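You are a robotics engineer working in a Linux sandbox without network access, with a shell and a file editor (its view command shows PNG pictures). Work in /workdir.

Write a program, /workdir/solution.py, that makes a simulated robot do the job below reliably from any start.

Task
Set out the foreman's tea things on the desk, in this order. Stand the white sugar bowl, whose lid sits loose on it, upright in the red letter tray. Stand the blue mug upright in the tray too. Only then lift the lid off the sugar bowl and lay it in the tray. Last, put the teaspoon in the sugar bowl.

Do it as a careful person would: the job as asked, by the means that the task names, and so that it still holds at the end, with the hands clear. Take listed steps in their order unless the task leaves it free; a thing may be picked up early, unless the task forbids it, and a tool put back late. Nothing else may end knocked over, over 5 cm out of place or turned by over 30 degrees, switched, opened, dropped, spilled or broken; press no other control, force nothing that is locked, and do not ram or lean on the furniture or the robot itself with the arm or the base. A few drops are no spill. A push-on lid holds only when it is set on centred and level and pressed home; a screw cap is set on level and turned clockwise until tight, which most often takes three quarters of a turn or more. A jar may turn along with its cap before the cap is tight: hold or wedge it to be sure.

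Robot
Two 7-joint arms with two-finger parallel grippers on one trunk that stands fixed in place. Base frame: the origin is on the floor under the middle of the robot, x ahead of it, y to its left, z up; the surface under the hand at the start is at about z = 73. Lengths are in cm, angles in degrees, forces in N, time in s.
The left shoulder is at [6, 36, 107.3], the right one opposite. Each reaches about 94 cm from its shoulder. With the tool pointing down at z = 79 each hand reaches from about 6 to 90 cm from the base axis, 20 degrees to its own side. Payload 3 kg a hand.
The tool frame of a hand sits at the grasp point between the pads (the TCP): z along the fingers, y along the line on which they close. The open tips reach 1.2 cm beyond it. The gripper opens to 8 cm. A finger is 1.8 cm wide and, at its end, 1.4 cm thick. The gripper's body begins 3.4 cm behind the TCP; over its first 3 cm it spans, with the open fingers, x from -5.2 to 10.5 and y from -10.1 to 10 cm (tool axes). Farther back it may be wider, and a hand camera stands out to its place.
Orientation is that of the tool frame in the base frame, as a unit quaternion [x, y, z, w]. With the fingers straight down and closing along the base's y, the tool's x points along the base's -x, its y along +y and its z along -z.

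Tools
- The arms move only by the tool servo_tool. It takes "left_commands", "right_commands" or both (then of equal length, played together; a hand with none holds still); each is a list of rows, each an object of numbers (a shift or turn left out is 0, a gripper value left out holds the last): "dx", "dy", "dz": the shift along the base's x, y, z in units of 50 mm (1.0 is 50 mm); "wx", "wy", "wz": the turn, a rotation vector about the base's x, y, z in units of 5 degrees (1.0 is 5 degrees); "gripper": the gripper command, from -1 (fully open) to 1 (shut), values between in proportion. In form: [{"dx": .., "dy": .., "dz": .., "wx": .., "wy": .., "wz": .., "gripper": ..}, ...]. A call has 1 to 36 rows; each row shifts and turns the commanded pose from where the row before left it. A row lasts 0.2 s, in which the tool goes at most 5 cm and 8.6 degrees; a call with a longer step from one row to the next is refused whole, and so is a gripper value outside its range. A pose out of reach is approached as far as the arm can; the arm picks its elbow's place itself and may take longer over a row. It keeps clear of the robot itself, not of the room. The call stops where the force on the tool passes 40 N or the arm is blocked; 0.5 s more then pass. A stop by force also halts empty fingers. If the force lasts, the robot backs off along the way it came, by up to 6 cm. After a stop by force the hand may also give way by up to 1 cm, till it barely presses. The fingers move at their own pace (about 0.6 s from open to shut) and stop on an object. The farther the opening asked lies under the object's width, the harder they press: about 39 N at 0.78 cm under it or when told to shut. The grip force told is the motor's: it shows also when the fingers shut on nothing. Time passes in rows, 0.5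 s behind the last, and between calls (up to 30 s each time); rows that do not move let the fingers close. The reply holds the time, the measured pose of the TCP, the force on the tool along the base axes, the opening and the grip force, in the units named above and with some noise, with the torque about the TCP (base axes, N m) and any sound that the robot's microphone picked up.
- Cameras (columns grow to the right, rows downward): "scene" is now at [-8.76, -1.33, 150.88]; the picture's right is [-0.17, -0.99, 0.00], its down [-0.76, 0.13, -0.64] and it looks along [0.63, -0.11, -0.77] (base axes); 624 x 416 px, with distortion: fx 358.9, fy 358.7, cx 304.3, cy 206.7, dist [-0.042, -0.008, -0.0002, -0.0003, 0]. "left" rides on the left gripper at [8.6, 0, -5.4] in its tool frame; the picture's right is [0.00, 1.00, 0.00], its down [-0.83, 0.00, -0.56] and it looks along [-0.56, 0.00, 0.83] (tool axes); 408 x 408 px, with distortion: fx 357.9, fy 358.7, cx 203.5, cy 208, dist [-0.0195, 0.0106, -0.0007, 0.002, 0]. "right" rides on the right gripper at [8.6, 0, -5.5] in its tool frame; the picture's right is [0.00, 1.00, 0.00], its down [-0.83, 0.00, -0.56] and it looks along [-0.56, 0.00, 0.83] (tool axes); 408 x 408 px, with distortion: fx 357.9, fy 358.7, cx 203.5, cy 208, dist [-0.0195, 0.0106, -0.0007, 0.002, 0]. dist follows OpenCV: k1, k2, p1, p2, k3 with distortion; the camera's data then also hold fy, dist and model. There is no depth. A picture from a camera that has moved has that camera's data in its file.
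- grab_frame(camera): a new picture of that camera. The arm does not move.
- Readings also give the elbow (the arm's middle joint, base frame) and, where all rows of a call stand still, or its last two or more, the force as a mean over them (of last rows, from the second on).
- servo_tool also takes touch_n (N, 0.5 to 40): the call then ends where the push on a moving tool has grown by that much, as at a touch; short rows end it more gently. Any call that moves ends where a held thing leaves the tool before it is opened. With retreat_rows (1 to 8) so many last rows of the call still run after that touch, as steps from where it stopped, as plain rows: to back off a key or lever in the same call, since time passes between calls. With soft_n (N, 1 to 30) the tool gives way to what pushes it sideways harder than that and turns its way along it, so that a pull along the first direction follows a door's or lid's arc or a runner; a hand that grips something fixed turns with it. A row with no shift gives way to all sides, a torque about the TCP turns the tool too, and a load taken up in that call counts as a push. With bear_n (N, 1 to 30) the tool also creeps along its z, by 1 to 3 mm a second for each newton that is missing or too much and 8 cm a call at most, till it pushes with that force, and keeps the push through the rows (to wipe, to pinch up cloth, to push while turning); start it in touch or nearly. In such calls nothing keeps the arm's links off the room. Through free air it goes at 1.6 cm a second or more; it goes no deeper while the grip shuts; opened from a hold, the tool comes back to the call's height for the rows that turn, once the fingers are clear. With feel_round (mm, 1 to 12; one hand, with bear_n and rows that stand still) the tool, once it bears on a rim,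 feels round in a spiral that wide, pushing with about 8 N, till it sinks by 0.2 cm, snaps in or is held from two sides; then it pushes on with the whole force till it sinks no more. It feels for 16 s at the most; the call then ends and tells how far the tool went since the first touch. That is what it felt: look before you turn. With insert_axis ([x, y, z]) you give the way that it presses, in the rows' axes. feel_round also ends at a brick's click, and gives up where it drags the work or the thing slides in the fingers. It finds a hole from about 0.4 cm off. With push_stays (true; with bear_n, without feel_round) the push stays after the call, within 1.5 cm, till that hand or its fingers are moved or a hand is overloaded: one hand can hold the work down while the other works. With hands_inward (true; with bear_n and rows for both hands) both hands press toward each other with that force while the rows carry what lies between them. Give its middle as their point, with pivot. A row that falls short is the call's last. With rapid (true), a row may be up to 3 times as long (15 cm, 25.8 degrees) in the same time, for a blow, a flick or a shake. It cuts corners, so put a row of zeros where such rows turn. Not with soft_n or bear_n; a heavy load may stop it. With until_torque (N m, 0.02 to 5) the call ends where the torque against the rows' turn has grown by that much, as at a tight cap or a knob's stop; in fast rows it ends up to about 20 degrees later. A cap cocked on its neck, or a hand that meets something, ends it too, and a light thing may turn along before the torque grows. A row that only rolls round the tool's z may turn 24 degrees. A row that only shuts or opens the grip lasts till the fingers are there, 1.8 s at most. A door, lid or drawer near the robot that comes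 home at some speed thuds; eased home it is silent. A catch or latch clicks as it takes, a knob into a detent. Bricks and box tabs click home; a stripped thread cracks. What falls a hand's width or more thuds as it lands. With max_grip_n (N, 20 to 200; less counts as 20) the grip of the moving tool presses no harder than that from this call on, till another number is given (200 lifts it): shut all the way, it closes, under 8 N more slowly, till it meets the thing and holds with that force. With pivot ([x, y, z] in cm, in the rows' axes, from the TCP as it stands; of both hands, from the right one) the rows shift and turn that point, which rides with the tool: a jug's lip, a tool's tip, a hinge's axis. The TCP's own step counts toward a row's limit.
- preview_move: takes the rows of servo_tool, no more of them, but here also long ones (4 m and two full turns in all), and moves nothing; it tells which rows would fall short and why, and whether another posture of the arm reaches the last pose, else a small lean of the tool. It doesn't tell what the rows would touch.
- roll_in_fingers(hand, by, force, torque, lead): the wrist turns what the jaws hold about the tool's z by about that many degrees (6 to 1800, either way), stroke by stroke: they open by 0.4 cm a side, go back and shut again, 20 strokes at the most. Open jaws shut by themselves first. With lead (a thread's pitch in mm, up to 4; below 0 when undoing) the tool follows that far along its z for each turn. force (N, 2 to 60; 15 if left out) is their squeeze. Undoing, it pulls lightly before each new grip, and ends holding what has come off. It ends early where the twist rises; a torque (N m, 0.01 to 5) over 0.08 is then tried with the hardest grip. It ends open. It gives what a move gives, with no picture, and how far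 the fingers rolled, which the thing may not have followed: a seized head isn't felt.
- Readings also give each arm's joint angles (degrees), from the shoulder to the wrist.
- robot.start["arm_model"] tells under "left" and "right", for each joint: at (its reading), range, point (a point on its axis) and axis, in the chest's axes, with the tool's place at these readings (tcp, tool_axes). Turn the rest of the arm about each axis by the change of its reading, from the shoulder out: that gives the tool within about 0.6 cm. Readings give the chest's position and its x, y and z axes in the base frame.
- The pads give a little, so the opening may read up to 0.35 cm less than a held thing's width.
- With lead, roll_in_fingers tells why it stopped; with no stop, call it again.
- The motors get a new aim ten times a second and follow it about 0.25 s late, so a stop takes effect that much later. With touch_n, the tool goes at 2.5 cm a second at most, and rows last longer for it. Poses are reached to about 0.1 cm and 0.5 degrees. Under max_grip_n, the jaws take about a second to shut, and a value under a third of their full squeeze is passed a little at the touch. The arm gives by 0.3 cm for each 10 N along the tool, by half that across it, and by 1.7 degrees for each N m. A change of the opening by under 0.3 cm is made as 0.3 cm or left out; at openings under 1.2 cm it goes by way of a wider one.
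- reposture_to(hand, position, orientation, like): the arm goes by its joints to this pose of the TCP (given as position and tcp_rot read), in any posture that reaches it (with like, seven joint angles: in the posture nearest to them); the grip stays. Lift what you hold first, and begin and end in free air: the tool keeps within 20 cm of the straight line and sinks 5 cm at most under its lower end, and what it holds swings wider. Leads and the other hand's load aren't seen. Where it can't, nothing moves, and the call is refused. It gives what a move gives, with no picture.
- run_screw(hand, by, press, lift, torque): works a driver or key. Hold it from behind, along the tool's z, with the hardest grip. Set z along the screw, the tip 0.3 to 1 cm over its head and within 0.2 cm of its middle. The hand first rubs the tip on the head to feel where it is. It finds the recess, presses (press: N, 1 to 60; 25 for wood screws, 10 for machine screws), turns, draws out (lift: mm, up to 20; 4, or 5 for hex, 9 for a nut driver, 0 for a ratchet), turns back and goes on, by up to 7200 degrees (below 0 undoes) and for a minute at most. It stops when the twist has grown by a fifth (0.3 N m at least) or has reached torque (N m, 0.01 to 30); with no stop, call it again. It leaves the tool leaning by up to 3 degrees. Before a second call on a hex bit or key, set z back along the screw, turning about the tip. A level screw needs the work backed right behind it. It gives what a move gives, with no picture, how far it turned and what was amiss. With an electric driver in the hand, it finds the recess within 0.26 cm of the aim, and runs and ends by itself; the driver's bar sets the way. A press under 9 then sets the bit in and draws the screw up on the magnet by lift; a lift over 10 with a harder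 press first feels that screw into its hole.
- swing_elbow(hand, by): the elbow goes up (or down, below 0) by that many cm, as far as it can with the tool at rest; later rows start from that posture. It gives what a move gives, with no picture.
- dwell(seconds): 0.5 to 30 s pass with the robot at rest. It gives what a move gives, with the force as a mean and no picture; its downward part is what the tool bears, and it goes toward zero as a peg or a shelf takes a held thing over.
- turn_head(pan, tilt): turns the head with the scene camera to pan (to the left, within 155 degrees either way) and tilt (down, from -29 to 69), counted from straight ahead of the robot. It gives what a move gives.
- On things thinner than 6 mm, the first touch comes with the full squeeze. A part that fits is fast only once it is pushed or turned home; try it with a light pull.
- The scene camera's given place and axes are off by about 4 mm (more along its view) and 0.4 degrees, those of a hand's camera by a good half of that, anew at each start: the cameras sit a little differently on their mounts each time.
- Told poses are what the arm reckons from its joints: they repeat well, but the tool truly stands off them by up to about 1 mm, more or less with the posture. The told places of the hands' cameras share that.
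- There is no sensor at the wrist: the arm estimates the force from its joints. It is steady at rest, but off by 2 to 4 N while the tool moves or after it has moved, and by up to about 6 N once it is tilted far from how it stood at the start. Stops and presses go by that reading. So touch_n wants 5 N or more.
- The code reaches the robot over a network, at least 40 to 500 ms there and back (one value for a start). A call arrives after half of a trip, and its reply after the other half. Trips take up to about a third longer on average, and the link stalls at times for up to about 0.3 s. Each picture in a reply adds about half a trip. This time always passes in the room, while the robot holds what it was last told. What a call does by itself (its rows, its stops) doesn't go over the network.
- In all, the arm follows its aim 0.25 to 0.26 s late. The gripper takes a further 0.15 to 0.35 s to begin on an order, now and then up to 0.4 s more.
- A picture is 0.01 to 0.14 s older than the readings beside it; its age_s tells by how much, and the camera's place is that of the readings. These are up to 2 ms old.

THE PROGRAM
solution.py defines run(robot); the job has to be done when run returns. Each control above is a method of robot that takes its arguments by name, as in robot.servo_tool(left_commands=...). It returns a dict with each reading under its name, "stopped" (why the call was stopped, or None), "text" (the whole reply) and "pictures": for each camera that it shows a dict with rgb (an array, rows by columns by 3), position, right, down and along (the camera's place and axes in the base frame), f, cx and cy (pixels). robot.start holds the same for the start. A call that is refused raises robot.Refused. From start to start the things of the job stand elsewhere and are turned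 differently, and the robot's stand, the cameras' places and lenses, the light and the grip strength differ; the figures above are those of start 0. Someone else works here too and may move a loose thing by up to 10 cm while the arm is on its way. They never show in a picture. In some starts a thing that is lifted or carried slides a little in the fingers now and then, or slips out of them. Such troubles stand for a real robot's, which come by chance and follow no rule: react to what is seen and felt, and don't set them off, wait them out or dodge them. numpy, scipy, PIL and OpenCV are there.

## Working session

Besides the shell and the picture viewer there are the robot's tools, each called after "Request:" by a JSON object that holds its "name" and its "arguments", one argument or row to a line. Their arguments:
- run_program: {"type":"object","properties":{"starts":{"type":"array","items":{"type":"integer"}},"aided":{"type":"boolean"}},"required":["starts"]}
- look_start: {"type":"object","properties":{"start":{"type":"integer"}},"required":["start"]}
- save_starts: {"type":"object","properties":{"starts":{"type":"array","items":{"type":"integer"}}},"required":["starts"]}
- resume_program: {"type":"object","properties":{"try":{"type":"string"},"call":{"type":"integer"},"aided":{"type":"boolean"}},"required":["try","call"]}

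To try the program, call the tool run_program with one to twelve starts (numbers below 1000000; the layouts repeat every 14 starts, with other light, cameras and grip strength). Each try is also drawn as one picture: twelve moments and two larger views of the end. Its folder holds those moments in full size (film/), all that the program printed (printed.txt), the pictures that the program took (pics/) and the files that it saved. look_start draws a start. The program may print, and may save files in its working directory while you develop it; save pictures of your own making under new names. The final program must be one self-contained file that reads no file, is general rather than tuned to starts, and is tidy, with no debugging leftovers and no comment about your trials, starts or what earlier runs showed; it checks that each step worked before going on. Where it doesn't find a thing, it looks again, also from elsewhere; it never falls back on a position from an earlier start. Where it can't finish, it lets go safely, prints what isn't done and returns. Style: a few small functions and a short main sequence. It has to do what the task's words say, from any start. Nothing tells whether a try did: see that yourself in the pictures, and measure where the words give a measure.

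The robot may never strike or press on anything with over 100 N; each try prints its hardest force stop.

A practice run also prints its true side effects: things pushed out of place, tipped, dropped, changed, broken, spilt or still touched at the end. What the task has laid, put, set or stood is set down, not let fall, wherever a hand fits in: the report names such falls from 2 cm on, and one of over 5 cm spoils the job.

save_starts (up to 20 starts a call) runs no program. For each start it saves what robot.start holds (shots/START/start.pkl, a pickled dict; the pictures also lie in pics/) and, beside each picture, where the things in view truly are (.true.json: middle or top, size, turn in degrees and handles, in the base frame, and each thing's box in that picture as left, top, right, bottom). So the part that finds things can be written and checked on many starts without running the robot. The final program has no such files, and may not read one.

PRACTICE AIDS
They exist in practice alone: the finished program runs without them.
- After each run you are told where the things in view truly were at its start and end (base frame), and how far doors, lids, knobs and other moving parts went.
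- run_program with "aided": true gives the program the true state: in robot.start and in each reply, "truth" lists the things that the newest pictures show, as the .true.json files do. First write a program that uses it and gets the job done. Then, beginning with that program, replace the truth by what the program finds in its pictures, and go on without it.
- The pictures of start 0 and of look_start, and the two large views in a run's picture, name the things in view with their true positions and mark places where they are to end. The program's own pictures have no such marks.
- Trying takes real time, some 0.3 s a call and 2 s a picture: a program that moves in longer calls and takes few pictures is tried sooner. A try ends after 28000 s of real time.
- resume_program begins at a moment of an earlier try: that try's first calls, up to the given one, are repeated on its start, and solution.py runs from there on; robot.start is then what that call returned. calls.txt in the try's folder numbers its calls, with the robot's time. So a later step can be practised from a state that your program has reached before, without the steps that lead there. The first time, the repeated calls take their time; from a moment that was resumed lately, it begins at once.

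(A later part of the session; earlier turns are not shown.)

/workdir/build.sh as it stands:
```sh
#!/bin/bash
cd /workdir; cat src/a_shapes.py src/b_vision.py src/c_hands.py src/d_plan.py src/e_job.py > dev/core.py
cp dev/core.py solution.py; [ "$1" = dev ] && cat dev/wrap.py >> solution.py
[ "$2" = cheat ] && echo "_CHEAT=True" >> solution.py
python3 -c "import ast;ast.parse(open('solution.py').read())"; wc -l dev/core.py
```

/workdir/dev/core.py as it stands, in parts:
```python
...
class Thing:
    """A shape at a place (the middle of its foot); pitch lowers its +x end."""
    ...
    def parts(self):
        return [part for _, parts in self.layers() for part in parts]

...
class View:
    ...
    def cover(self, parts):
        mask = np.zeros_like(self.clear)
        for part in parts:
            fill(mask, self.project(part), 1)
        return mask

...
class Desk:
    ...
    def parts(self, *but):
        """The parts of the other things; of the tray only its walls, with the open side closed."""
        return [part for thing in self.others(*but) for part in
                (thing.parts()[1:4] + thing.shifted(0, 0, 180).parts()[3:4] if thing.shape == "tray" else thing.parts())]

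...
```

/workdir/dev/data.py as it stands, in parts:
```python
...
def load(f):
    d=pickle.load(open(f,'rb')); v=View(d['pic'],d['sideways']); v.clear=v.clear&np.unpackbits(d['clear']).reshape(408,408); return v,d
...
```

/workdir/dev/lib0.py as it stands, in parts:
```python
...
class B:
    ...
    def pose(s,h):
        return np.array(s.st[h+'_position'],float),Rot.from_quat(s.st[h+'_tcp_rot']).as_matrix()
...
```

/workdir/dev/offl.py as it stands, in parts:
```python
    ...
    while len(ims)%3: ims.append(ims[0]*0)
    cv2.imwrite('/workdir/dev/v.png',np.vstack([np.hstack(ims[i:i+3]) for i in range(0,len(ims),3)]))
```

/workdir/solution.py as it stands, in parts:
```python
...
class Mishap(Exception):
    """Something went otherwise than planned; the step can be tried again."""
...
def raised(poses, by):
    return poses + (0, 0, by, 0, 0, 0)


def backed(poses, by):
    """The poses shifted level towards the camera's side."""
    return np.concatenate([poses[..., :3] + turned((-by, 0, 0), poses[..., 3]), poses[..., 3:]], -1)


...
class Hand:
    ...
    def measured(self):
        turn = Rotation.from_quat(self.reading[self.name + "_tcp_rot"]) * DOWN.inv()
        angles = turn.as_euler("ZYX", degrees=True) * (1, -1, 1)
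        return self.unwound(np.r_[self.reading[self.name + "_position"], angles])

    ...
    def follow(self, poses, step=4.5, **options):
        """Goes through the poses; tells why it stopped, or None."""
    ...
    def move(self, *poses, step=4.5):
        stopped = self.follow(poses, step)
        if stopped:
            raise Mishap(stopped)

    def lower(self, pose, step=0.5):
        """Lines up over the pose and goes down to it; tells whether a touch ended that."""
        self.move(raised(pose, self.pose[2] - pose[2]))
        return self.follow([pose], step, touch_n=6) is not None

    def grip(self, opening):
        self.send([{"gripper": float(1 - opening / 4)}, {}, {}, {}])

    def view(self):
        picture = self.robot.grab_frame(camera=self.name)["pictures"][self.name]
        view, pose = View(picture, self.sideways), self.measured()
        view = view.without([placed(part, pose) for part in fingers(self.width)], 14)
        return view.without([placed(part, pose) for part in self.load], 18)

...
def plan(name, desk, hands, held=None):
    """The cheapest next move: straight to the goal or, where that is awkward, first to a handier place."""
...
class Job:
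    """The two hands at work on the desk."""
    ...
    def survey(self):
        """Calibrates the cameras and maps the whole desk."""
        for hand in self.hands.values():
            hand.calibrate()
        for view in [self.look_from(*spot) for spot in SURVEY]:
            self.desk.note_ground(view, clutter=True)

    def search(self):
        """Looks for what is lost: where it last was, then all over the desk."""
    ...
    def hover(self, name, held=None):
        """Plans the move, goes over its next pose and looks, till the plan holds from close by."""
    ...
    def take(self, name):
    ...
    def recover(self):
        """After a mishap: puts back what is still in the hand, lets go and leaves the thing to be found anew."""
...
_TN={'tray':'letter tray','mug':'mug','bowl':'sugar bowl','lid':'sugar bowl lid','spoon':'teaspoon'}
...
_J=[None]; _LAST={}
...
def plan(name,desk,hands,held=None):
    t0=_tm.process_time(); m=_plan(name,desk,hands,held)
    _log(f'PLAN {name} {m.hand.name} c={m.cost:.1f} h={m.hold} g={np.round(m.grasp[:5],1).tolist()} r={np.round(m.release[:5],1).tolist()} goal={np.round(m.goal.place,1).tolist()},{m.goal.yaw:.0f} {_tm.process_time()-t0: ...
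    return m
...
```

Request:
{"name": "run_program", "arguments": {
  "starts": [0,1,2,3,4,5,6],
  "aided": true
}}

```text
start 0: the program ran to its end; ended at 256 s after 130 calls; force stops 0; side effects: none; picture: runs/009_start0/film.png
truly, at the start (base frame, cm): sugar bowl middle [73.0, 3.0, 76.2], turned 180.0 degrees; card tray top [68.6, -41.1, 73.4], turned 170.0 degrees; mug middle [66.2, 22.2, 77.7], turned 176.0 degrees; sugar bowl lid middle [73.0, 3.0, 80.6], turned 180.0 degrees; teaspoon middle [65.2, 34.4, 73.7], turned -170.0 degrees; letter tray middle [68.6, -41.1, 76.2], turned 170.0 degrees
truly, at the end (base frame, cm): sugar bowl middle [75.6, -32.9, 76.6], turned -173.0 degrees; card tray top [68.6, -41.1, 73.4], turned 170.0 degrees; mug middle [70.5, -52.4, 78.1], turned -169.0 degrees; sugar bowl lid middle [63.3, -38.2, 75.2], turned -174.0 degrees; teaspoon middle [74.9, -35.5, 79.2], turned 96.0 degrees
truly, parts that move: monitor power button slides from 0 (shut) to 2 (open) mm: -0 at the start, -0 to -0 on the way, -0 at the end; top foremans desk drawer slides from 0 (shut) to 525 (open) mm: 0 at the start, 0 to 0 on the way, 0 at the end; middle foremans desk drawer slides from 0 (shut) to 525 (open) mm: 0 at the start, 0 to 0 on the way, 0 at the end; desk phone zero key slides from 0 (shut) to 2 (open) mm: -0 at the start, -0 to -0 on the way, -0 at the end; desk phone nine key slides from 0 (shut) to 2 (open) mm: -0 at the start, -0 to -0 on the way, -0 at the end
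bowl: stopped in row 4 (right hand): the held thing left the tool; the commanded pose is now the measured one
spoon: the spoon is not to be seen

start 1: the program ran to its end; ended at 257 s after 109 calls; force stops 0; side effects: none; picture: runs/009_start1/film.png
truly, at the start (base frame, cm): sugar bowl middle [73.0, 13.0, 76.2], turned 180.0 degrees; card tray top [73.1, -27.0, 73.4], turned 10.0 degrees; mug middle [76.1, 48.8, 77.7], turned -43.0 degrees; sugar bowl lid middle [73.0, 13.0, 80.6], turned 180.0 degrees; teaspoon middle [78.3, 30.0, 73.7], turned 140.0 degrees; letter tray middle [73.1, -27.0, 76.2], turned 10.0 degrees; handset middle [103.4, -31.7, 79.6], turned -100.0 degrees
truly, at the end (base frame, cm): sugar bowl middle [76.9, -16.8, 76.6], turned -147.0 degrees; card tray top [73.1, -27.0, 73.4], turned 10.0 degrees; mug middle [66.9, -20.0, 78.1], turned -67.0 degrees; sugar bowl lid middle [74.1, -33.2, 75.2], turned -92.0 degrees; teaspoon middle [79.2, -18.6, 79.3], turned 136.0 degrees
truly, parts that move: desk phone zero key slides from 0 (shut) to 2 (open) mm: -0 at the start, -0 to -0 on the way, -0 at the end; monitor power button slides from 0 (shut) to 2 (open) mm: -0 at the start, -0 to -0 on the way, -0 at the end; top foremans desk drawer slides from 0 (shut) to 525 (open) mm: 0 at the start, 0 to 0 on the way, 0 at the end; middle foremans desk drawer slides from 0 (shut) to 525 (open) mm: 0 at the start, 0 to 0 on the way, 0 at the end

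start 2: the program ran to its end; ended at 273 s after 114 calls; force stops 0; side effects: none; picture: runs/009_start2/film.png
truly, at the start (base frame, cm): sugar bowl middle [73.0, 13.0, 76.2], turned 180.0 degrees; card tray top [71.5, -30.0, 73.4], turned 13.0 degrees; mug middle [88.1, 41.2, 77.7], turned -106.0 degrees; sugar bowl lid middle [73.0, 13.0, 80.6], turned -180.0 degrees; teaspoon middle [60.4, 47.1, 73.7], turned -102.0 degrees; letter tray middle [71.5, -30.0, 76.2], turned 13.0 degrees
truly, at the end (base frame, cm): sugar bowl middle [74.6, -19.3, 76.6], turned -147.0 degrees; card tray top [71.5, -30.0, 73.4], turned 13.0 degrees; mug middle [62.9, -23.2, 78.1], turned -122.0 degrees; sugar bowl lid middle [75.7, -35.2, 75.2], turned -167.0 degrees; teaspoon middle [74.5, -16.8, 79.0], turned -91.0 degrees
truly, parts that move: monitor power button slides from 0 (shut) to 2 (open) mm: -0 at the start, -0 to -0 on the way, -0 at the end; top foremans desk drawer slides from 0 (shut) to 525 (open) mm: 0 at the start, 0 to 0 on the way, 0 at the end; middle foremans desk drawer slides from 0 (shut) to 525 (open) mm: 0 at the start, 0 to 0 on the way, 0 at the end; desk phone zero key slides from 0 (shut) to 2 (open) mm: -0 at the start, -0 to -0 on the way, -0 at the end; desk phone nine key slides from 0 (shut) to 2 (open) mm: -0 at the start, -0 to -0 on the way, -0 at the end

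start 3: the program ran to its end; ended at 370 s after 145 calls; force stops 0; side effects: none; picture: runs/009_start3/film.png
truly, at the start (base frame, cm): sugar bowl middle [73.0, 3.0, 76.2], turned 180.0 degrees; card tray top [71.2, -28.7, 73.4], turned 11.0 degrees; mug middle [61.0, 37.8, 77.7], turned 51.0 degrees; sugar bowl lid middle [73.0, 3.0, 80.6], turned -180.0 degrees; teaspoon middle [62.1, 19.0, 73.7], turned 108.0 degrees; letter tray middle [71.2, -28.7, 76.2], turned 11.0 degrees
truly, at the end (base frame, cm): sugar bowl middle [74.8, -18.5, 76.6], turned -151.0 degrees; card tray top [71.2, -28.7, 73.4], turned 11.0 degrees; mug middle [64.1, -21.9, 78.1], turned -83.0 degrees; sugar bowl lid middle [75.9, -34.4, 75.2], turned -150.0 degrees; teaspoon middle [76.5, -20.2, 79.0], turned 135.0 degrees
truly, parts that move: monitor power button slides from 0 (shut) to 2 (open) mm: -0 at the start, -0 to -0 on the way, -0 at the end; top foremans desk drawer slides from 0 (shut) to 525 (open) mm: 0 at the start, 0 to 0 on the way, 0 at the end; middle foremans desk drawer slides from 0 (shut) to 525 (open) mm: 0 at the start, 0 to 0 on the way, 0 at the end; desk phone nine key slides from 0 (shut) to 2 (open) mm: -0 at the start, -0 to -0 on the way, -0 at the end
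spoon: the fingers missed it
spoon: it slipped out
spoon: the fingers missed it

start 4: the program ran to its end; ended at 206 s after 90 calls; force stops 0; side effects: sugar bowl lid was let fall 3 cm into its place; picture: runs/009_start4/film.png
truly, at the start (base frame, cm): sugar bowl middle [73.0, 13.0, 76.2], turned 180.0 degrees; card tray top [70.9, -12.6, 73.4], turned 84.0 degrees; mug middle [91.3, 24.2, 77.7], turned 107.0 degrees; sugar bowl lid middle [73.0, 13.0, 80.6], turned 180.0 degrees; teaspoon middle [60.2, 8.0, 73.7], turned -164.0 degrees; letter tray middle [70.9, -12.6, 76.2], turned 84.0 degrees
truly, at the end (base frame, cm): sugar bowl middle [72.3, 4.9, 76.2], turned 94.0 degrees; card tray top [70.9, -13.0, 73.4], turned 84.0 degrees; mug middle [91.3, 24.2, 77.7], turned 107.0 degrees; sugar bowl lid middle [61.0, -6.7, 75.2], turned 18.0 degrees; teaspoon middle [60.2, 8.0, 73.7], turned -164.0 degrees
truly, parts that move: monitor power button slides from 0 (shut) to 2 (open) mm: -0 at the start, -0 to -0 on the way, -0 at the end; top foremans desk drawer slides from 0 (shut) to 525 (open) mm: 0 at the start, 0 to 0 on the way, 0 at the end
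bowl: the bowl is not to be seen
bowl: the bowl is not to be seen
bowl: stopped in row 4 (left hand): the held thing left the tool; the commanded pose is now the measured one
bowl: the lid is not to be seen
bowl: the lid is not to be seen
bowl: the lid is not to be seen
bowl: the lid is not to be seen
Not done: the sugar bowl is not in the tray
Not done: the mug is not in the tray
Not done: the lid is not in the tray
Not done: the teaspoon is not in the sugar bowl

start 5: the program ran to its end; ended at 240 s after 109 calls; force stops 0; side effects: none; picture: runs/009_start5/film.png
truly, at the start (base frame, cm): sugar bowl middle [73.0, 3.0, 76.2], turned 180.0 degrees; card tray top [73.7, -16.9, 73.4], turned 87.0 degrees; mug middle [59.6, 11.6, 77.7], turned 85.0 degrees; sugar bowl lid middle [73.0, 3.0, 80.6], turned -180.0 degrees; teaspoon middle [84.6, 9.0, 73.7], turned -91.0 degrees; letter tray middle [73.7, -16.9, 76.2], turned 87.0 degrees
truly, at the end (base frame, cm): sugar bowl middle [64.3, -10.9, 76.6], turned -123.0 degrees; card tray top [73.7, -16.9, 73.4], turned 88.0 degrees; mug middle [64.9, -20.7, 78.1], turned 48.0 degrees; sugar bowl lid middle [75.8, -20.1, 75.2], turned -37.0 degrees; teaspoon middle [66.7, -10.4, 79.0], turned -165.0 degrees
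truly, parts that move: monitor power button slides from 0 (shut) to 2 (open) mm: -0 at the start, -0 to -0 on the way, -0 at the end; top foremans desk drawer slides from 0 (shut) to 525 (open) mm: 0 at the start, 0 to 0 on the way, 0 at the end; middle foremans desk drawer slides from 0 (shut) to 525 (open) mm: 0 at the start, 0 to 0 on the way, 0 at the end
spoon: each look changes the plan

start 6: the program ran to its end; ended at 219 s after 90 calls; force stops 0; side effects: none; picture: runs/009_start6/film.png
truly, at the start (base frame, cm): sugar bowl middle [73.0, 8.0, 76.2], turned 180.0 degrees; card tray top [69.2, -20.1, 73.4], turned 85.0 degrees; mug middle [67.3, 37.7, 77.7], turned -2.0 degrees; sugar bowl lid middle [73.0, 8.0, 80.6], turned -180.0 degrees; teaspoon middle [81.6, 32.2, 73.7], turned -5.0 degrees; letter tray middle [69.2, -20.1, 76.2], turned 85.0 degrees
truly, at the end (base frame, cm): sugar bowl middle [60.2, -13.9, 76.6], turned 35.0 degrees; card tray top [69.2, -20.1, 73.4], turned 85.0 degrees; mug middle [60.5, -25.4, 78.1], turned -26.0 degrees; sugar bowl lid middle [75.1, -23.6, 75.2], turned 35.0 degrees; teaspoon middle [63.2, -12.9, 79.4], turned -166.0 degrees
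truly, parts that move: monitor power button slides from 0 (shut) to 2 (open) mm: -0 at the start, -0 to -0 on the way, -0 at the end; top foremans desk drawer slides from 0 (shut) to 525 (open) mm: 0 at the start, 0 to 0 on the way, 0 at the end; middle foremans desk drawer slides from 0 (shut) to 525 (open) mm: 0 at the start, 0 to 0 on the way, 0 at the end
```

```bash
cd /workdir && cat > dev/lg.sh <<'EOF'
#!/bin/bash
# compact log view: lg.sh RUN [from [to]] ; A=1 shows all motion rows
f=/workdir/runs/${1/_/_start}/log.txt
awk -v a=${2:-0} -v b=${3:-999} -v all=${A:-0} '/^LOOK/{n=$2} n>=a&&n<=b&&(all||!/^  [0-9]/||/STOP/||/ T /)' $f | sed -e 's/ j=\[[^]]*\]//' -e 's/, /,/g' -e 's/<run_path>.Mishap: //' -e 's/ [0-9.]*s$//' -e 's/the force on the tool changed.*/touch/' -e 's/; the commanded.*//' | cut -c1-190
EOF
cat > dev/vv.py <<'EOF'
from data import *
ims=[]; col=sys.argv[1]
for a in sys.argv[2:]:
    run,ns=a.split(':'); run=run.replace('_','_start')
    for n in ns.split(','):
        v,d=load(f'/workdir/runs/{run}/v{int(n):02d}.pkl'); im=v.rgb.copy(); im[v.clear==0]=im[v.clear==0]*.6
        for key,c0 in (('before',(255,255,0)),('after',(0,255,0))):
          for k,t in d[key].items():
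            if key=='after' or k not in d['after']: c,_=cv2.findContours(v.cover(Thing(*t).parts()),0,1); cv2.drawContours(im,c,-1,c0,1)
        cv2.putText(im,f'{run[4:]}:{n}',(5,15),0,.5,(255,255,0),1); ims.append(im)
        for c in col.split(',') if col!='-' else []: ims.append(np.dstack([np.uint8((v.colours[c]+1)*127)]*3))
nc=min(4,len(ims))
while len(ims)%nc: ims.append(ims[0]*0)
cv2.imwrite('/workdir/dev/v.png',np.vstack([np.hstack(ims[i:i+nc]) for i in range(0,len(ims),nc)])[...,::-1])
EOF
dev/lg.sh 009_4 4
```

```text
LOOK 4
PLAN bowl left c=2.8 h=0 g=[72.5,13.0,79.4,-60.0,0.0] r=[61.8,-6.4,79.8,-220.0,0.0] goal=[61.8,-6.4,73.4],140
LOOK 5 0.2s | lidded bowl q0.56 e=[-0.18,0.12]
PLAN bowl left c=2.2 h=0 g=[72.8,13.1,79.4,-60.0,0.0] r=[61.8,-6.4,79.8,-220.0,0.0] goal=[61.8,-6.4,73.4],140
LOOK 6 0.2s | lidded bowl q0.51 e=[-0.18,0.2]
PLAN bowl left c=2.2 h=0 g=[72.8,13.2,79.4,-60.0,0.0] r=[61.8,-6.4,79.8,-220.0,0.0] goal=[61.8,-6.4,73.4],140
  44.3 l n=13 T [71.44,15.48,79.76,-59.75,-0.1,-0.06] F=[-0.9,-0.7,0.0] w=7.99  
  47.6 l n=6 T [72.78,13.2,79.24,-59.75,-0.06,0.1] F=[-0.3,0.8,3.3] w=7.99  
HELD bowl [72.9,13.0,77.6] 180.0 tilt 0 foot 74.3
PLAN bowl left c=2.2 h=0 g=[72.8,13.2,79.4,0.0,0.0] r=[61.8,-6.4,79.8,-220.0,0.0] goal=[61.8,-6.4,73.4],140
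HELD bowl [67.4,5.3,76.2] 93.0 tilt 0 foot 73.0
HELD bowl [67.4,5.3,76.2] 93.0 tilt 0 foot 73.0
LOOK 7
PLAN bowl left c=1.6 h=0 g=[72.8,13.2,79.4,0.0,0.0] r=[61.8,-6.4,79.8,-220.0,0.0] goal=[61.8,-6.4,73.4],140
HELD bowl [67.4,5.3,76.2] 93.0 tilt 0 foot 73.0
  64.5 l n=36 T [61.73,-6.28,80.06,-220.24,0.04,-0.11] F=[-0.5,-2.4,0.0] w=7.6  
HELD bowl [67.4,5.3,76.2] 93.0 tilt 0 foot 73.0
  66.1 l n=5 T [61.67,-6.34,79.1,-220.24,0.04,-0.11] F=[0.4,-0.4,-1.1] w=7.6  
RELEASE bowl
HELD bowl [67.4,5.3,76.2] 93.0 tilt 0 foot 73.0
LOOK 8 2.2s | spoon q0.25 e=[0.09,0.13] 2 LOST ['bowl']
LOOK 9 1.9s | lidded bowl q0.17 e=[-0.32,-0.34] | spoon q0.16 e=[0.06,-0.11] -0
PLAN bowl left c=2.5 h=0 g=[67.1,5.0,79.4,-75.0,0.0] r=[61.2,-11.8,79.8,-140.0,0.0] goal=[61.2,-11.8,73.4],220
LOOK 10 1.4s | bowl q0.60 e=[-0.2,0.32] | lid q0.03 e=[-0.13,0.4] | spoon q0.27 e=[0.57,0.52] -0
PLAN bowl left c=4.2 h=0 g=[67.2,5.6,79.4,-75.0,0.0] r=[60.6,-17.2,79.8,-140.0,0.0] goal=[60.6,-17.2,73.4],220
MOVED bowl [67.4,5.3,76.2] 93.0 -> [72.9,4.9,76.2] 96.0 tilt 0
LOOK 11 0.6s LOST ['bowl']
MISHAP the bowl is not to be seen
LOOK 12 1.4s | bowl q0.64 e=[-0.44,0.18] | lid q0.57 e=[-0.42,0.24] | spoon q0.28 e=[-0.22,0.16] 0
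PLAN bowl right c=4.8 h=2 g=[72.1,5.1,79.4,90.0,20.0] r=[79.9,-14.0,79.8,20.0,20.0] goal=[80.3,-13.9,73.4],20
LOOK 13 0.5s LOST ['bowl']
MISHAP the bowl is not to be seen
LOOK 14 0.5s | bowl q0.66 e=[-0.4,0.14]
PLAN bowl left c=5.3 h=0 g=[72.5,5.0,79.4,-75.0,0.0] r=[60.6,-17.2,79.8,-140.0,0.0] goal=[60.6,-17.2,73.4],220
LOOK 15 0.2s | bowl q0.60 e=[-0.2,0.35]
PLAN bowl left c=4.8 h=0 g=[72.7,5.3,79.4,-75.0,0.0] r=[60.6,-17.2,79.8,-140.0,0.0] goal=[60.6,-17.2,73.4],220
LOOK 16 0.1s | bowl q0.46 e=[-0.12,0.31]
PLAN bowl left c=4.8 h=0 g=[72.8,5.2,79.4,-75.0,0.0] r=[60.6,-17.2,79.8,-140.0,0.0] goal=[60.6,-17.2,73.4],220
  126.6 l n=7 T [72.01,7.99,79.56,-75.14,-0.09,-0.07] F=[1.9,-1.0,0.0] w=7.99  
  130.0 l n=6 T [72.69,5.45,79.16,-75.14,-0.27,-0.21] F=[1.1,-0.8,-1.1] w=7.99 STOP touch
HELD bowl [72.8,5.0,77.7] 96.0 tilt 0 foot 74.4
PLAN bowl left c=4.2 h=0 g=[72.8,5.2,79.4,0.0,0.0] r=[60.6,-17.2,79.8,-140.0,0.0] goal=[60.6,-17.2,73.4],220
HELD bowl [72.3,4.9,76.2] 94.0 tilt 0 foot 73.0
  134.4 l n=13  [71.4,3.24,88.23,-81.65,0.09,0.07] F=[-0.1,-1.2,-2.3] w=2.45 STOP the held thing left the tool
MISHAP stopped in row 4 (left hand): the held thing left the tool
HELD bowl [72.3,4.9,76.2] 94.0 tilt 0 foot 73.0
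RELEASE bowl
HELD bowl [72.3,4.9,76.2] 94.0 tilt 0 foot 73.0
LOOK 17 0.5s | bowl q0.65 e=[-0.43,0.09] | lid q0.58 e=[-0.35,0.16]
PLAN bowl left c=5.3 h=2 g=[71.5,5.0,79.4,-75.0,20.0] r=[60.8,-16.8,79.8,-120.0,20.0] goal=[60.6,-17.2,73.4],240
LOOK 18 0.4s | bowl q0.55 e=[-0.18,0.24] LOST ['lid']
MISHAP the lid is not to be seen
LOOK 19 1.6s | bowl q0.25 e=[-0.1,-0.01] | lid q0.53 e=[-0.16,-0.09] | spoon q0.17 e=[-0.06,-0.15] 0
PLAN bowl left c=5.5 h=2 g=[71.8,4.9,79.4,-105.0,20.0] r=[60.8,-16.8,79.8,-120.0,20.0] goal=[60.6,-17.2,73.4],240
LOOK 20 0.4s | bowl q0.56 e=[0.02,0.24] LOST ['lid']
MISHAP the lid is not to be seen
LOOK 21 2.3s | bowl q0.23 e=[-0.14,0.01] | lid q0.54 e=[-0.16,-0.13] | spoon q0.20 e=[-0.26,-0.24] 0
PLAN bowl left c=5.9 h=1 g=[72.0,4.9,79.4,-90.0,10.0] r=[60.4,-17.1,79.8,-20.0,10.0] goal=[60.6,-17.2,73.4],340
LOOK 22 0.5s | bowl q0.58 e=[-0.06,0.22] LOST ['lid']
MISHAP the lid is not to be seen
LOOK 23 1.6s | bowl q0.25 e=[-0.18,0.02] | lid q0.53 e=[-0.16,-0.09] | spoon q0.19 e=[-0.2,-0.16] 0
PLAN bowl left c=6.3 h=1 g=[71.9,4.9,79.4,-120.0,10.0] r=[60.4,-17.1,79.8,-20.0,10.0] goal=[60.6,-17.2,73.4],340
LOOK 24 2.3s | bowl q0.53 e=[0.11,0.28] | spoon q0.30 e=[0.36,0.32] -0 LOST ['lid']
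MISHAP the lid is not to be seen
```

```bash
cd /workdir && A=1 dev/lg.sh 009_4 6 6; A=1 dev/lg.sh 009_4 16 16 | grep "^  "; for s in 0 1 2 3 5 6; do echo == $s; A=1 dev/lg.sh 009_$s 6 8 | grep -E "w=7.[0-9]|HELD bowl" | sed -n '3,9p' | cut -c1-110; done
```

```text
LOOK 6 0.2s | lidded bowl q0.51 e=[-0.18,0.2]
PLAN bowl left c=2.2 h=0 g=[72.8,13.2,79.4,-60.0,0.0] r=[61.8,-6.4,79.8,-220.0,0.0] goal=[61.8,-6.4,73.4],140
  41.1 l n=1  [71.47,15.4,86.04,-59.9,-0.1,-0.06] F=[2.0,-2.0,-1.6] w=7.99  
  44.3 l n=13 T [71.44,15.48,79.76,-59.75,-0.1,-0.06] F=[-0.9,-0.7,0.0] w=7.99  
  45.9 l n=5  [72.73,13.18,79.77,-59.75,-0.1,-0.06] F=[0.0,-1.0,-0.6] w=7.99  
  47.6 l n=6 T [72.78,13.2,79.24,-59.75,-0.06,0.1] F=[-0.3,0.8,3.3] w=7.99  
  49.4 l n=4  [72.78,13.18,79.23,-59.75,0.14,0.21] F=[-1.9,1.1,3.2] w=7.92  
HELD bowl [72.9,13.0,77.6] 180.0 tilt 0 foot 74.3
  50.6 l n=3  [72.69,13.2,80.52,-59.75,-0.06,0.1] F=[-0.2,-0.4,-5.2] w=7.92  
PLAN bowl left c=2.2 h=0 g=[72.8,13.2,79.4,0.0,0.0] r=[61.8,-6.4,79.8,-220.0,0.0] goal=[61.8,-6.4,73.4],140
HELD bowl [67.4,5.3,76.2] 93.0 tilt 0 foot 73.0
  56.3 l n=24  [61.74,-6.32,87.32,-219.88,-0.18,-0.19] F=[0.5,-0.5,-0.4] w=7.6  
HELD bowl [67.4,5.3,76.2] 93.0 tilt 0 foot 73.0
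  124.7 l n=1  [72.03,8.0,82.97,-75.14,-0.18,-0.14] F=[-0.2,1.0,0.6] w=7.99  
  126.6 l n=7 T [72.01,7.99,79.56,-75.14,-0.09,-0.07] F=[1.9,-1.0,0.0] w=7.99  
  128.2 l n=5  [72.63,5.44,79.46,-75.14,-0.18,-0.14] F=[1.6,-0.1,-2.1] w=7.99  
  130.0 l n=6 T [72.69,5.45,79.16,-75.14,-0.27,-0.21] F=[1.1,-0.8,-1.1] w=7.99 STOP touch
  131.6 l n=4  [72.68,5.44,79.15,-75.14,-0.27,-0.21] F=[-0.4,-0.8,-0.6] w=7.92  
  132.8 l n=3  [72.65,5.5,80.59,-75.14,-0.27,-0.21] F=[-1.0,-1.7,-2.3] w=7.92  
  134.4 l n=13  [71.4,3.24,88.23,-81.65,0.09,0.07] F=[-0.1,-1.2,-2.3] w=2.45 STOP the held thing left the tool
  135.8 l n=4  [71.4,3.23,88.25,-81.65,0.09,0.07] F=[0.0,-1.5,-2.4] w=0.0  
  137.8 l n=4  [71.4,3.23,88.25,-81.65,0.09,0.07] F=[-0.3,-1.5,-2.3] w=7.96  
  139.3 l n=5  [71.03,5.79,88.64,-81.56,0.09,0.07] F=[1.9,-1.5,-0.9] w=7.96  
  140.7 l n=4  [70.99,5.85,95.63,-81.56,0.09,0.07] F=[-1.3,-0.8,-0.4] w=7.96  
  142.9 l n=8  [65.16,6.36,98.03,-26.49,-0.11,-0.03] F=[0.9,0.5,-0.1] w=7.96  
== 0
  45.5 r n=3  [72.71,2.93,80.51,30.01,10.02,0.16] F=[0.7,0.6,-3.3] w=7.92  
HELD bowl [73.1,1.7,76.2] -165.0 tilt 0 foot 73.0
HELD bowl [73.1,1.7,76.2] -165.0 tilt 0 foot 73.0
HELD bowl [73.1,1.7,76.2] -165.0 tilt 0 foot 73.0
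== 1
  49.6 r n=5  [73.0,13.06,79.91,30.0,19.77,-0.05] F=[1.5,0.0,0.0] w=7.98  
  51.5 r n=6 T [73.11,13.07,79.36,29.97,19.95,-0.33] F=[4.3,0.0,4.3] w=7.99  
  53.4 r n=4  [73.08,13.06,79.34,30.05,20.11,-0.15] F=[1.1,-0.5,5.6] w=7.92  
HELD bowl [73.1,13.2,77.6] -176.0 tilt 0 foot 74.3
  54.7 r n=3  [73.03,13.08,80.67,29.86,19.99,0.28] F=[1.0,1.6,-2.8] w=7.92  
HELD bowl [76.9,-16.9,85.3] -146.0 tilt 0 foot 82.0
  58.6 r n=14  [76.92,-17.04,88.42,59.78,19.97,0.08] F=[1.6,-0.3,-2.9] w=7.92  
== 2
  57.6 r n=3  [72.67,12.94,80.65,30.15,19.78,-0.08] F=[-1.1,2.1,-4.1] w=7.94  
HELD bowl [74.5,-19.2,85.4] -146.0 tilt 1 foot 82.1
  61.8 r n=15  [74.33,-19.74,88.31,60.2,20.22,0.41] F=[-0.3,1.7,-4.3] w=7.94  
HELD bowl [74.6,-19.3,85.4] -147.0 tilt 1 foot 82.1
HELD bowl [74.6,-19.3,78.2] -147.0 tilt 1 foot 74.9
  70.6 r n=36 T [74.37,-19.82,81.13,60.17,20.24,0.25] F=[0.6,1.0,0.7] w=7.94  
HELD bowl [74.6,-19.3,76.7] -147.0 tilt 0 foot 73.4
== 3
  53.8 r n=5  [72.84,2.93,79.72,29.77,9.85,-0.01] F=[-0.1,2.2,0.4] w=7.99  
  55.8 r n=6 T [72.94,2.84,79.16,29.79,9.93,-0.15] F=[-1.2,0.8,3.1] w=7.99  
  57.8 r n=4  [72.96,2.86,79.15,29.78,9.96,-0.04] F=[-1.0,0.7,3.2] w=7.94  
HELD bowl [72.9,3.0,77.6] 180.0 tilt 0 foot 74.3
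  59.2 r n=3  [72.85,2.85,80.49,29.79,9.93,-0.15] F=[-0.4,3.0,-1.5] w=7.94  
HELD bowl [74.7,-18.5,85.3] -150.0 tilt 0 foot 82.0
  62.6 r n=11  [74.7,-18.67,88.25,59.89,10.12,-0.14] F=[0.8,2.1,-1.8] w=7.92  
== 5
  51.8 r n=5  [72.54,3.07,79.95,75.05,19.95,0.07] F=[2.9,-1.6,1.6] w=7.99  
  54.3 r n=6 T [72.52,3.06,79.21,75.08,20.13,-0.07] F=[3.8,-0.8,4.4] w=7.99  
  56.1 r n=4  [72.52,3.09,79.15,75.08,20.13,-0.07] F=[1.7,-1.4,2.8] w=7.87  
HELD bowl [72.8,3.8,77.7] -167.0 tilt 0 foot 74.4
  57.2 r n=3  [72.52,3.1,80.58,75.08,20.13,-0.07] F=[1.1,-0.5,-4.1] w=7.87  
HELD bowl [64.3,-11.0,85.5] -123.0 tilt 0 foot 82.2
  60.3 r n=10  [64.63,-11.66,88.4,120.01,19.96,0.22] F=[0.8,-0.8,-2.4] w=7.87  
== 6
  48.1 l n=5  [73.07,7.88,79.83,-74.89,-0.07,0.09] F=[-1.0,-0.8,-1.7] w=7.97  
  51.7 l n=4  [73.09,7.85,79.19,-74.89,0.0,0.0] F=[-0.2,-0.2,1.9] w=7.96  
HELD bowl [73.0,8.1,77.6] -180.0 tilt 0 foot 74.4
  53.0 l n=3  [73.08,7.92,80.57,-74.89,-0.16,0.02] F=[0.1,-0.7,-4.8] w=7.96  
HELD bowl [60.2,-13.9,84.5] 35.0 tilt 0 foot 81.2
  58.5 l n=22  [60.06,-13.78,87.43,-219.52,0.15,-0.07] F=[0.2,0.9,-3.7] w=7.96  
HELD bowl [60.2,-13.9,84.4] 36.0 tilt 0 foot 81.2
```

```bash
cd /workdir && ./build.sh dev && cat >> solution.py <<'EOF'

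def run(robot):
    job=Job(robot); _J[0]=job; h=job.hands['left']
    def g(o):
        h.grip(o); print(f'{o}:{h.width}/{h.reading["left_grip_force"]}',end=' ')
    print('air')
    for o in (7.0,7.85,0,7.85,8,7.85,8,7.8,8,7.75,8): g(o)
    job.survey()
    import types
    m=plan('bowl',job.desk,[h]); _p=globals()['plan']; job.hands={'left':h}
    m=job.hover('bowl')
    for dz in (0.9,0.4,0.0,-0.3):
        h.lower(raised(backed(m.grasp,2.6),max(dz,.4))); h.move(raised(m.grasp,max(dz,.4)),step=.6); h.lower(raised(m.grasp,dz),.15)
        print('\ndz',dz,round(h.measured()[2]-m.grasp[2],2),h.reading['left_force'])
        for o in (0,7.85,7.3,7.9,7.3,7.8,8,7.8,8): g(o)
        h.move(raised(m.grasp,.9),raised(backed(m.grasp,2.6),.9),step=.6)
    # the lid alone
    h.move(raised(m.grasp,1.45),step=.6); print('\nlid')
    for o in (0,7.85,7.2,7.8,7.2,7.75,7.2,7.7,8): g(o)
EOF
```

```text
924 dev/core.py
```

Request:
{"name": "run_program", "arguments": {
  "starts": [6,7],
  "aided": true
}}

```text
start 6: the program ran to its end; ended at 160 s after 92 calls; force stops 0; side effects: none; picture: runs/010_start6/film.png
truly, at the start (base frame, cm): sugar bowl middle [73.0, 8.0, 76.2], turned 180.0 degrees; card tray top [69.2, -20.1, 73.4], turned 85.0 degrees; mug middle [67.3, 37.7, 77.7], turned -2.0 degrees; sugar bowl lid middle [73.0, 8.0, 80.6], turned -180.0 degrees; teaspoon middle [81.6, 32.2, 73.7], turned -5.0 degrees; letter tray middle [69.2, -20.1, 76.2], turned 85.0 degrees
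truly, at the end (base frame, cm): sugar bowl middle [72.8, 7.9, 76.2], turned 178.0 degrees; card tray top [69.2, -20.1, 73.4], turned 85.0 degrees; mug middle [67.3, 37.7, 77.7], turned -2.0 degrees; sugar bowl lid middle [72.8, 7.8, 80.6], turned 178.0 degrees; teaspoon middle [81.6, 32.2, 73.7], turned -5.0 degrees; letter tray middle [69.2, -20.1, 76.2], turned 85.0 degrees; monitor power button middle [104.5, -9.0, 84.8], slid to -0.0 (shut 0.0, open 0.2); monitor middle [108.0, 15.0, 94.3], turned -90.0 degrees
truly, parts that move: monitor power button slides from 0 (shut) to 2 (open) mm: -0 at the start, -0 to -0 on the way, -0 at the end
air
7.0:7.0/0.1 7.85:7.8/0.2 0:0.0/17.4 7.85:7.8/0.1 8:7.8/0.1 7.85:7.8/0.1 8:7.8/0.1 7.8:7.8/0.1 8:7.8/0.2 7.75:7.8/0.2 8:7.8/0.1 
dz 0.9 0.87 [0.5, 0.7, -1.3]
0:7.67/21.6 7.85:8.01/0.2 7.3:7.67/21.8 7.9:8.01/0.1 7.3:7.67/21.2 7.8:8.01/0.0 8:8.01/0.0 7.8:8.01/0.0 8:8.01/0.0 
dz 0.4 0.36 [-0.4, -0.2, -1.4]
0:7.68/22.6 7.85:8.01/0.0 7.3:7.68/21.7 7.9:8.01/0.0 7.3:7.68/21.9 7.8:8.01/0.1 8:8.01/0.1 7.8:8.01/0.0 8:8.01/0.1 
dz 0.0 0.0 [-0.1, -1.1, -0.5]
0:7.79/22.0 7.85:8.01/0.3 7.3:7.8/22.2 7.9:8.01/0.1 7.3:7.8/21.4 7.8:8.01/0.2 8:8.01/0.0 7.8:8.01/0.1 8:8.01/0.2 
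dz -0.3 -0.2 [-0.7, 0.4, 0.4]
0:7.92/20.6 7.85:7.92/20.4 7.3:7.92/20.8 7.9:7.92/20.2 7.3:7.92/20.9 7.8:7.92/20.6 8:8.01/0.1 7.8:7.92/20.3 8:8.01/0.1 
lid
0:7.63/21.8 7.85:8.01/0.0 7.2:7.63/21.2 7.8:8.01/0.0 7.2:7.63/21.2 7.75:8.01/0.1 7.2:7.63/21.0 7.7:7.72/0.2 8:8.01/0.1

start 7: the program ran to its end; ended at 147 s after 92 calls; force stops 0; side effects: none; picture: runs/010_start7/film.png
truly, at the start (base frame, cm): sugar bowl middle [73.0, 8.0, 76.2], turned 180.0 degrees; card tray top [66.8, -19.8, 73.4], turned -178.0 degrees; mug middle [66.6, 24.6, 77.7], turned 132.0 degrees; sugar bowl lid middle [73.0, 8.0, 80.6], turned -180.0 degrees; teaspoon middle [70.8, 39.9, 73.7], turned 149.0 degrees; letter tray middle [66.8, -19.8, 76.2], turned -178.0 degrees
truly, at the end (base frame, cm): sugar bowl middle [71.8, 12.4, 76.2], turned -169.0 degrees; card tray top [66.8, -19.8, 73.4], turned -178.0 degrees; mug middle [66.6, 24.6, 77.7], turned 132.0 degrees; sugar bowl lid middle [71.8, 12.5, 80.6], turned -168.0 degrees; teaspoon middle [70.8, 39.9, 73.7], turned 149.0 degrees; letter tray middle [66.8, -19.8, 76.2], turned -178.0 degrees; monitor middle [108.0, 15.0, 94.3], turned -90.0 degrees
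air
7.0:7.0/0.1 7.85:7.8/0.1 0:0.0/34.2 7.85:7.9/0.0 8:7.9/0.0 7.85:7.9/0.1 8:7.9/0.2 7.8:7.9/0.2 8:7.9/0.1 7.75:7.9/0.1 8:7.9/0.1 
dz 0.9 0.9 [0.4, 0.6, 0.8]
0:7.73/44.2 7.85:7.99/0.0 7.3:7.74/34.2 7.9:7.99/0.1 7.3:7.74/34.2 7.8:7.99/0.1 8:7.99/0.0 7.8:7.99/0.1 8:7.99/0.0 
dz 0.4 0.45 [0.0, 1.7, -0.4]
0:7.74/44.5 7.85:7.99/0.0 7.3:7.76/35.0 7.9:7.99/0.1 7.3:7.76/34.8 7.8:7.99/0.0 8:7.99/0.1 7.8:7.99/0.0 8:7.99/0.1 
dz 0.0 0.04 [0.0, 0.7, 0.5]
0:7.88/43.7 7.85:7.87/43.3 7.3:7.87/43.8 7.9:7.99/0.1 7.3:7.88/42.8 7.8:7.91/23.5 8:7.99/0.0 7.8:7.99/0.0 8:7.99/0.1 
dz -0.3 -0.03 [-1.5, 1.6, 4.5]
0:7.92/40.0 7.85:7.94/23.5 7.3:7.92/43.2 7.9:7.92/42.5 7.3:7.92/42.7 7.8:7.95/23.3 8:7.99/0.2 7.8:7.97/22.3 8:7.99/0.1 
lid
0:0.0/33.2 7.85:7.87/0.0 7.2:7.17/0.1 7.8:7.77/0.0 7.2:7.17/0.2 7.75:7.77/0.0 7.2:7.17/0.1 7.7:7.67/0.1 8:7.97/0.0
```

```bash
cd /workdir && ./build.sh dev && cat >> solution.py <<'EOF'

def run(robot):
    job=Job(robot); _J[0]=job; job.survey(); out=open('exp.txt','w')
    for name,cycles in (('bowl',3),('mug',2)):
      for c in range(cycles):
        try:
            job.search(); job.take(name); h=job.busy.hand; p0=h.pose.copy(); t0=h.reading['clock']; last=None
            up=raised(p0,9.5); way=[raised(p0,4.5),up]+[up+(dx,0,0,0,0,0) for dx in (-4,-8,-12,-8,-4,0)]*2+[raised(p0,4.5),raised(p0,1.5)]
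            for i,p in enumerate(way):
                s=h.follow([p],2.4); m=h.measured()
                b=_T[_TN[name]]; l=_T[_TN['lid']]; rel=np.round(np.subtract(b['centre'],m[:3]),1)
                st=(rel,h.width)
                if last is None or np.abs(rel-last[0]).max()>.35 or abs(h.width-last[1])>.06 or s:
                    print(name,c,'i',i,f"t={h.reading['clock']-t0:.1f}",rel.tolist(),'tilt',b['tilt'],'lid',round(l['centre'][2]-b['centre'][2],1) if name=='bowl' else '','w',h.width,'F',h.reading[h.name+'_grip_force'],'STOP' if s else '',file=out,flush=True); last=st
                if s: raise Mishap(s)
                if i==1: h.view()
            raise Mishap('end')
        except Mishap as e:
            if str(e)!='end': print('  ',str(e)[:60],file=out,flush=True)
            job.recover()
            for hh in job.hands.values(): hh.failed.clear()
EOF
```

```text
924 dev/core.py
```

Request:
{"name": "run_program", "arguments": {
  "starts": [4,0,3,8,9,10],
  "aided": true
}}

```text
start 4: the program ran to its end; ended at 259 s after 184 calls; force stops 0; side effects: none; picture: runs/011_start4/film.png
truly, at the start (base frame, cm): sugar bowl middle [73.0, 13.0, 76.2], turned 180.0 degrees; card tray top [70.9, -12.6, 73.4], turned 84.0 degrees; mug middle [91.3, 24.2, 77.7], turned 107.0 degrees; sugar bowl lid middle [73.0, 13.0, 80.6], turned 180.0 degrees; teaspoon middle [60.2, 8.0, 73.7], turned -164.0 degrees; letter tray middle [70.9, -12.6, 76.2], turned 84.0 degrees
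truly, at the end (base frame, cm): sugar bowl middle [73.1, 12.9, 76.2], turned 179.0 degrees; card tray top [70.9, -12.6, 73.4], turned 84.0 degrees; mug middle [89.2, 24.1, 77.7], turned 131.0 degrees; sugar bowl lid middle [73.0, 12.9, 80.6], turned 179.0 degrees; teaspoon middle [60.2, 8.0, 73.7], turned -164.0 degrees; monitor middle [108.0, 20.0, 94.3], turned -90.0 degrees; monitor power button middle [104.5, -4.0, 84.8], slid to -0.0 (shut 0.0, open 0.2); letter tray middle [70.9, -12.6, 76.2], turned 84.0 degrees
truly, parts that move: monitor power button slides from 0 (shut) to 2 (open) mm: -0 at the start, -0 to -0 on the way, -0 at the end

start 0: the program ran to its end; ended at 304 s after 192 calls; force stops 0; side effects: none; picture: runs/011_start0/film.png
truly, at the start (base frame, cm): sugar bowl middle [73.0, 3.0, 76.2], turned 180.0 degrees; card tray top [68.6, -41.1, 73.4], turned 170.0 degrees; mug middle [66.2, 22.2, 77.7], turned 176.0 degrees; sugar bowl lid middle [73.0, 3.0, 80.6], turned 180.0 degrees; teaspoon middle [65.2, 34.4, 73.7], turned -170.0 degrees; letter tray middle [68.6, -41.1, 76.2], turned 170.0 degrees
truly, at the end (base frame, cm): sugar bowl middle [72.9, 3.2, 76.2], turned 179.0 degrees; mug middle [66.4, 20.8, 77.7], turned -169.0 degrees; sugar bowl lid middle [72.9, 3.2, 80.6], turned 180.0 degrees; teaspoon middle [65.2, 34.4, 73.7], turned -170.0 degrees; monitor middle [108.0, 10.0, 94.3], turned -90.0 degrees
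truly, parts that move: monitor power button slides from 0 (shut) to 2 (open) mm: -0 at the start, -0 to -0 on the way, -0 at the end

start 3: the program ran to its end; ended at 340 s after 187 calls; force stops 0; side effects: none; picture: runs/011_start3/film.png
truly, at the start (base frame, cm): sugar bowl middle [73.0, 3.0, 76.2], turned 180.0 degrees; card tray top [71.2, -28.7, 73.4], turned 11.0 degrees; mug middle [61.0, 37.8, 77.7], turned 51.0 degrees; sugar bowl lid middle [73.0, 3.0, 80.6], turned -180.0 degrees; teaspoon middle [62.1, 19.0, 73.7], turned 108.0 degrees; letter tray middle [71.2, -28.7, 76.2], turned 11.0 degrees
truly, at the end (base frame, cm): sugar bowl middle [71.8, 2.5, 76.2], turned 180.0 degrees; card tray top [71.2, -28.7, 73.4], turned 11.0 degrees; mug middle [60.6, 37.2, 77.7], turned 51.0 degrees; sugar bowl lid middle [71.8, 2.5, 80.6], turned 179.0 degrees; teaspoon middle [62.1, 19.0, 73.7], turned 108.0 degrees
truly, parts that move: monitor power button slides from 0 (shut) to 2 (open) mm: -0 at the start, -0 to -0 on the way, -0 at the end

start 8: the program ran to its end; ended at 189 s after 122 calls; force stops 0; side effects: sugar bowl was dropped, not set down; sugar bowl was let fall 7 cm into its place; picture: runs/011_start8/film.png
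truly, at the start (base frame, cm): sugar bowl middle [73.0, 13.0, 76.2], turned 180.0 degrees; card tray top [70.2, -23.0, 73.4], turned -180.0 degrees; mug middle [66.4, 52.6, 77.7], turned 56.0 degrees; sugar bowl lid middle [73.0, 13.0, 80.6], turned -180.0 degrees; teaspoon middle [72.5, 24.5, 73.7], turned 7.0 degrees; letter tray middle [70.2, -23.0, 76.2], turned -180.0 degrees
truly, at the end (base frame, cm): sugar bowl middle [74.2, 14.9, 76.2], turned 176.0 degrees; card tray top [70.2, -23.0, 73.4], turned -180.0 degrees; mug middle [65.7, 52.1, 77.7], turned 58.0 degrees; sugar bowl lid middle [73.0, 13.1, 81.3], turned 177.0 degrees; teaspoon middle [72.5, 24.5, 73.7], turned 7.0 degrees
truly, parts that move: monitor power button slides from 0 (shut) to 2 (open) mm: -0 at the start, -0 to -0 on the way, -0 at the end

start 9: the program ran to its end; ended at 317 s after 192 calls; force stops 0; side effects: none; picture: runs/011_start9/film.png
truly, at the start (base frame, cm): sugar bowl middle [73.0, 8.0, 76.2], turned 180.0 degrees; card tray top [69.0, -13.8, 73.4], turned 86.0 degrees; mug middle [73.4, 20.1, 77.7], turned 86.0 degrees; sugar bowl lid middle [73.0, 8.0, 80.6], turned 180.0 degrees; teaspoon middle [79.0, 34.8, 73.7], turned 3.0 degrees; letter tray middle [69.0, -13.8, 76.2], turned 86.0 degrees
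truly, at the end (base frame, cm): sugar bowl middle [72.9, 8.5, 76.2], turned -169.0 degrees; card tray top [69.0, -13.8, 73.4], turned 86.0 degrees; mug middle [79.5, 19.3, 77.7], turned 88.0 degrees; sugar bowl lid middle [72.9, 8.4, 80.6], turned -169.0 degrees; teaspoon middle [79.0, 34.8, 73.7], turned 3.0 degrees; monitor middle [108.0, 15.0, 94.3], turned -90.0 degrees; letter tray middle [69.0, -13.8, 76.2], turned 86.0 degrees
truly, parts that move: monitor power button slides from 0 (shut) to 2 (open) mm: -0 at the start, -0 to -0 on the way, -0 at the end

start 10: the program ran to its end; ended at 322 s after 189 calls; force stops 0; side effects: none; picture: runs/011_start10/film.png
truly, at the start (base frame, cm): sugar bowl middle [73.0, 8.0, 76.2], turned 180.0 degrees; card tray top [67.6, -31.7, 73.4], turned 15.0 degrees; mug middle [92.3, 32.9, 77.7], turned -98.0 degrees; sugar bowl lid middle [73.0, 8.0, 80.6], turned -180.0 degrees; teaspoon middle [58.5, 27.5, 73.7], turned 120.0 degrees; letter tray middle [67.6, -31.7, 76.2], turned 15.0 degrees
truly, at the end (base frame, cm): sugar bowl middle [73.0, 8.4, 76.2], turned -175.0 degrees; card tray top [67.6, -31.7, 73.4], turned 15.0 degrees; mug middle [91.9, 33.7, 77.7], turned -102.0 degrees; sugar bowl lid middle [73.0, 8.4, 80.6], turned -175.0 degrees; teaspoon middle [58.5, 27.5, 73.7], turned 120.0 degrees; ring binder middle [105.0, 63.0, 88.9], turned -90.0 degrees; monitor middle [108.0, 15.0, 94.3], turned -90.0 degrees
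truly, parts that move: monitor power button slides from 0 (shut) to 2 (open) mm: -0 at the start, -0 to -0 on the way, -0 at the end
```

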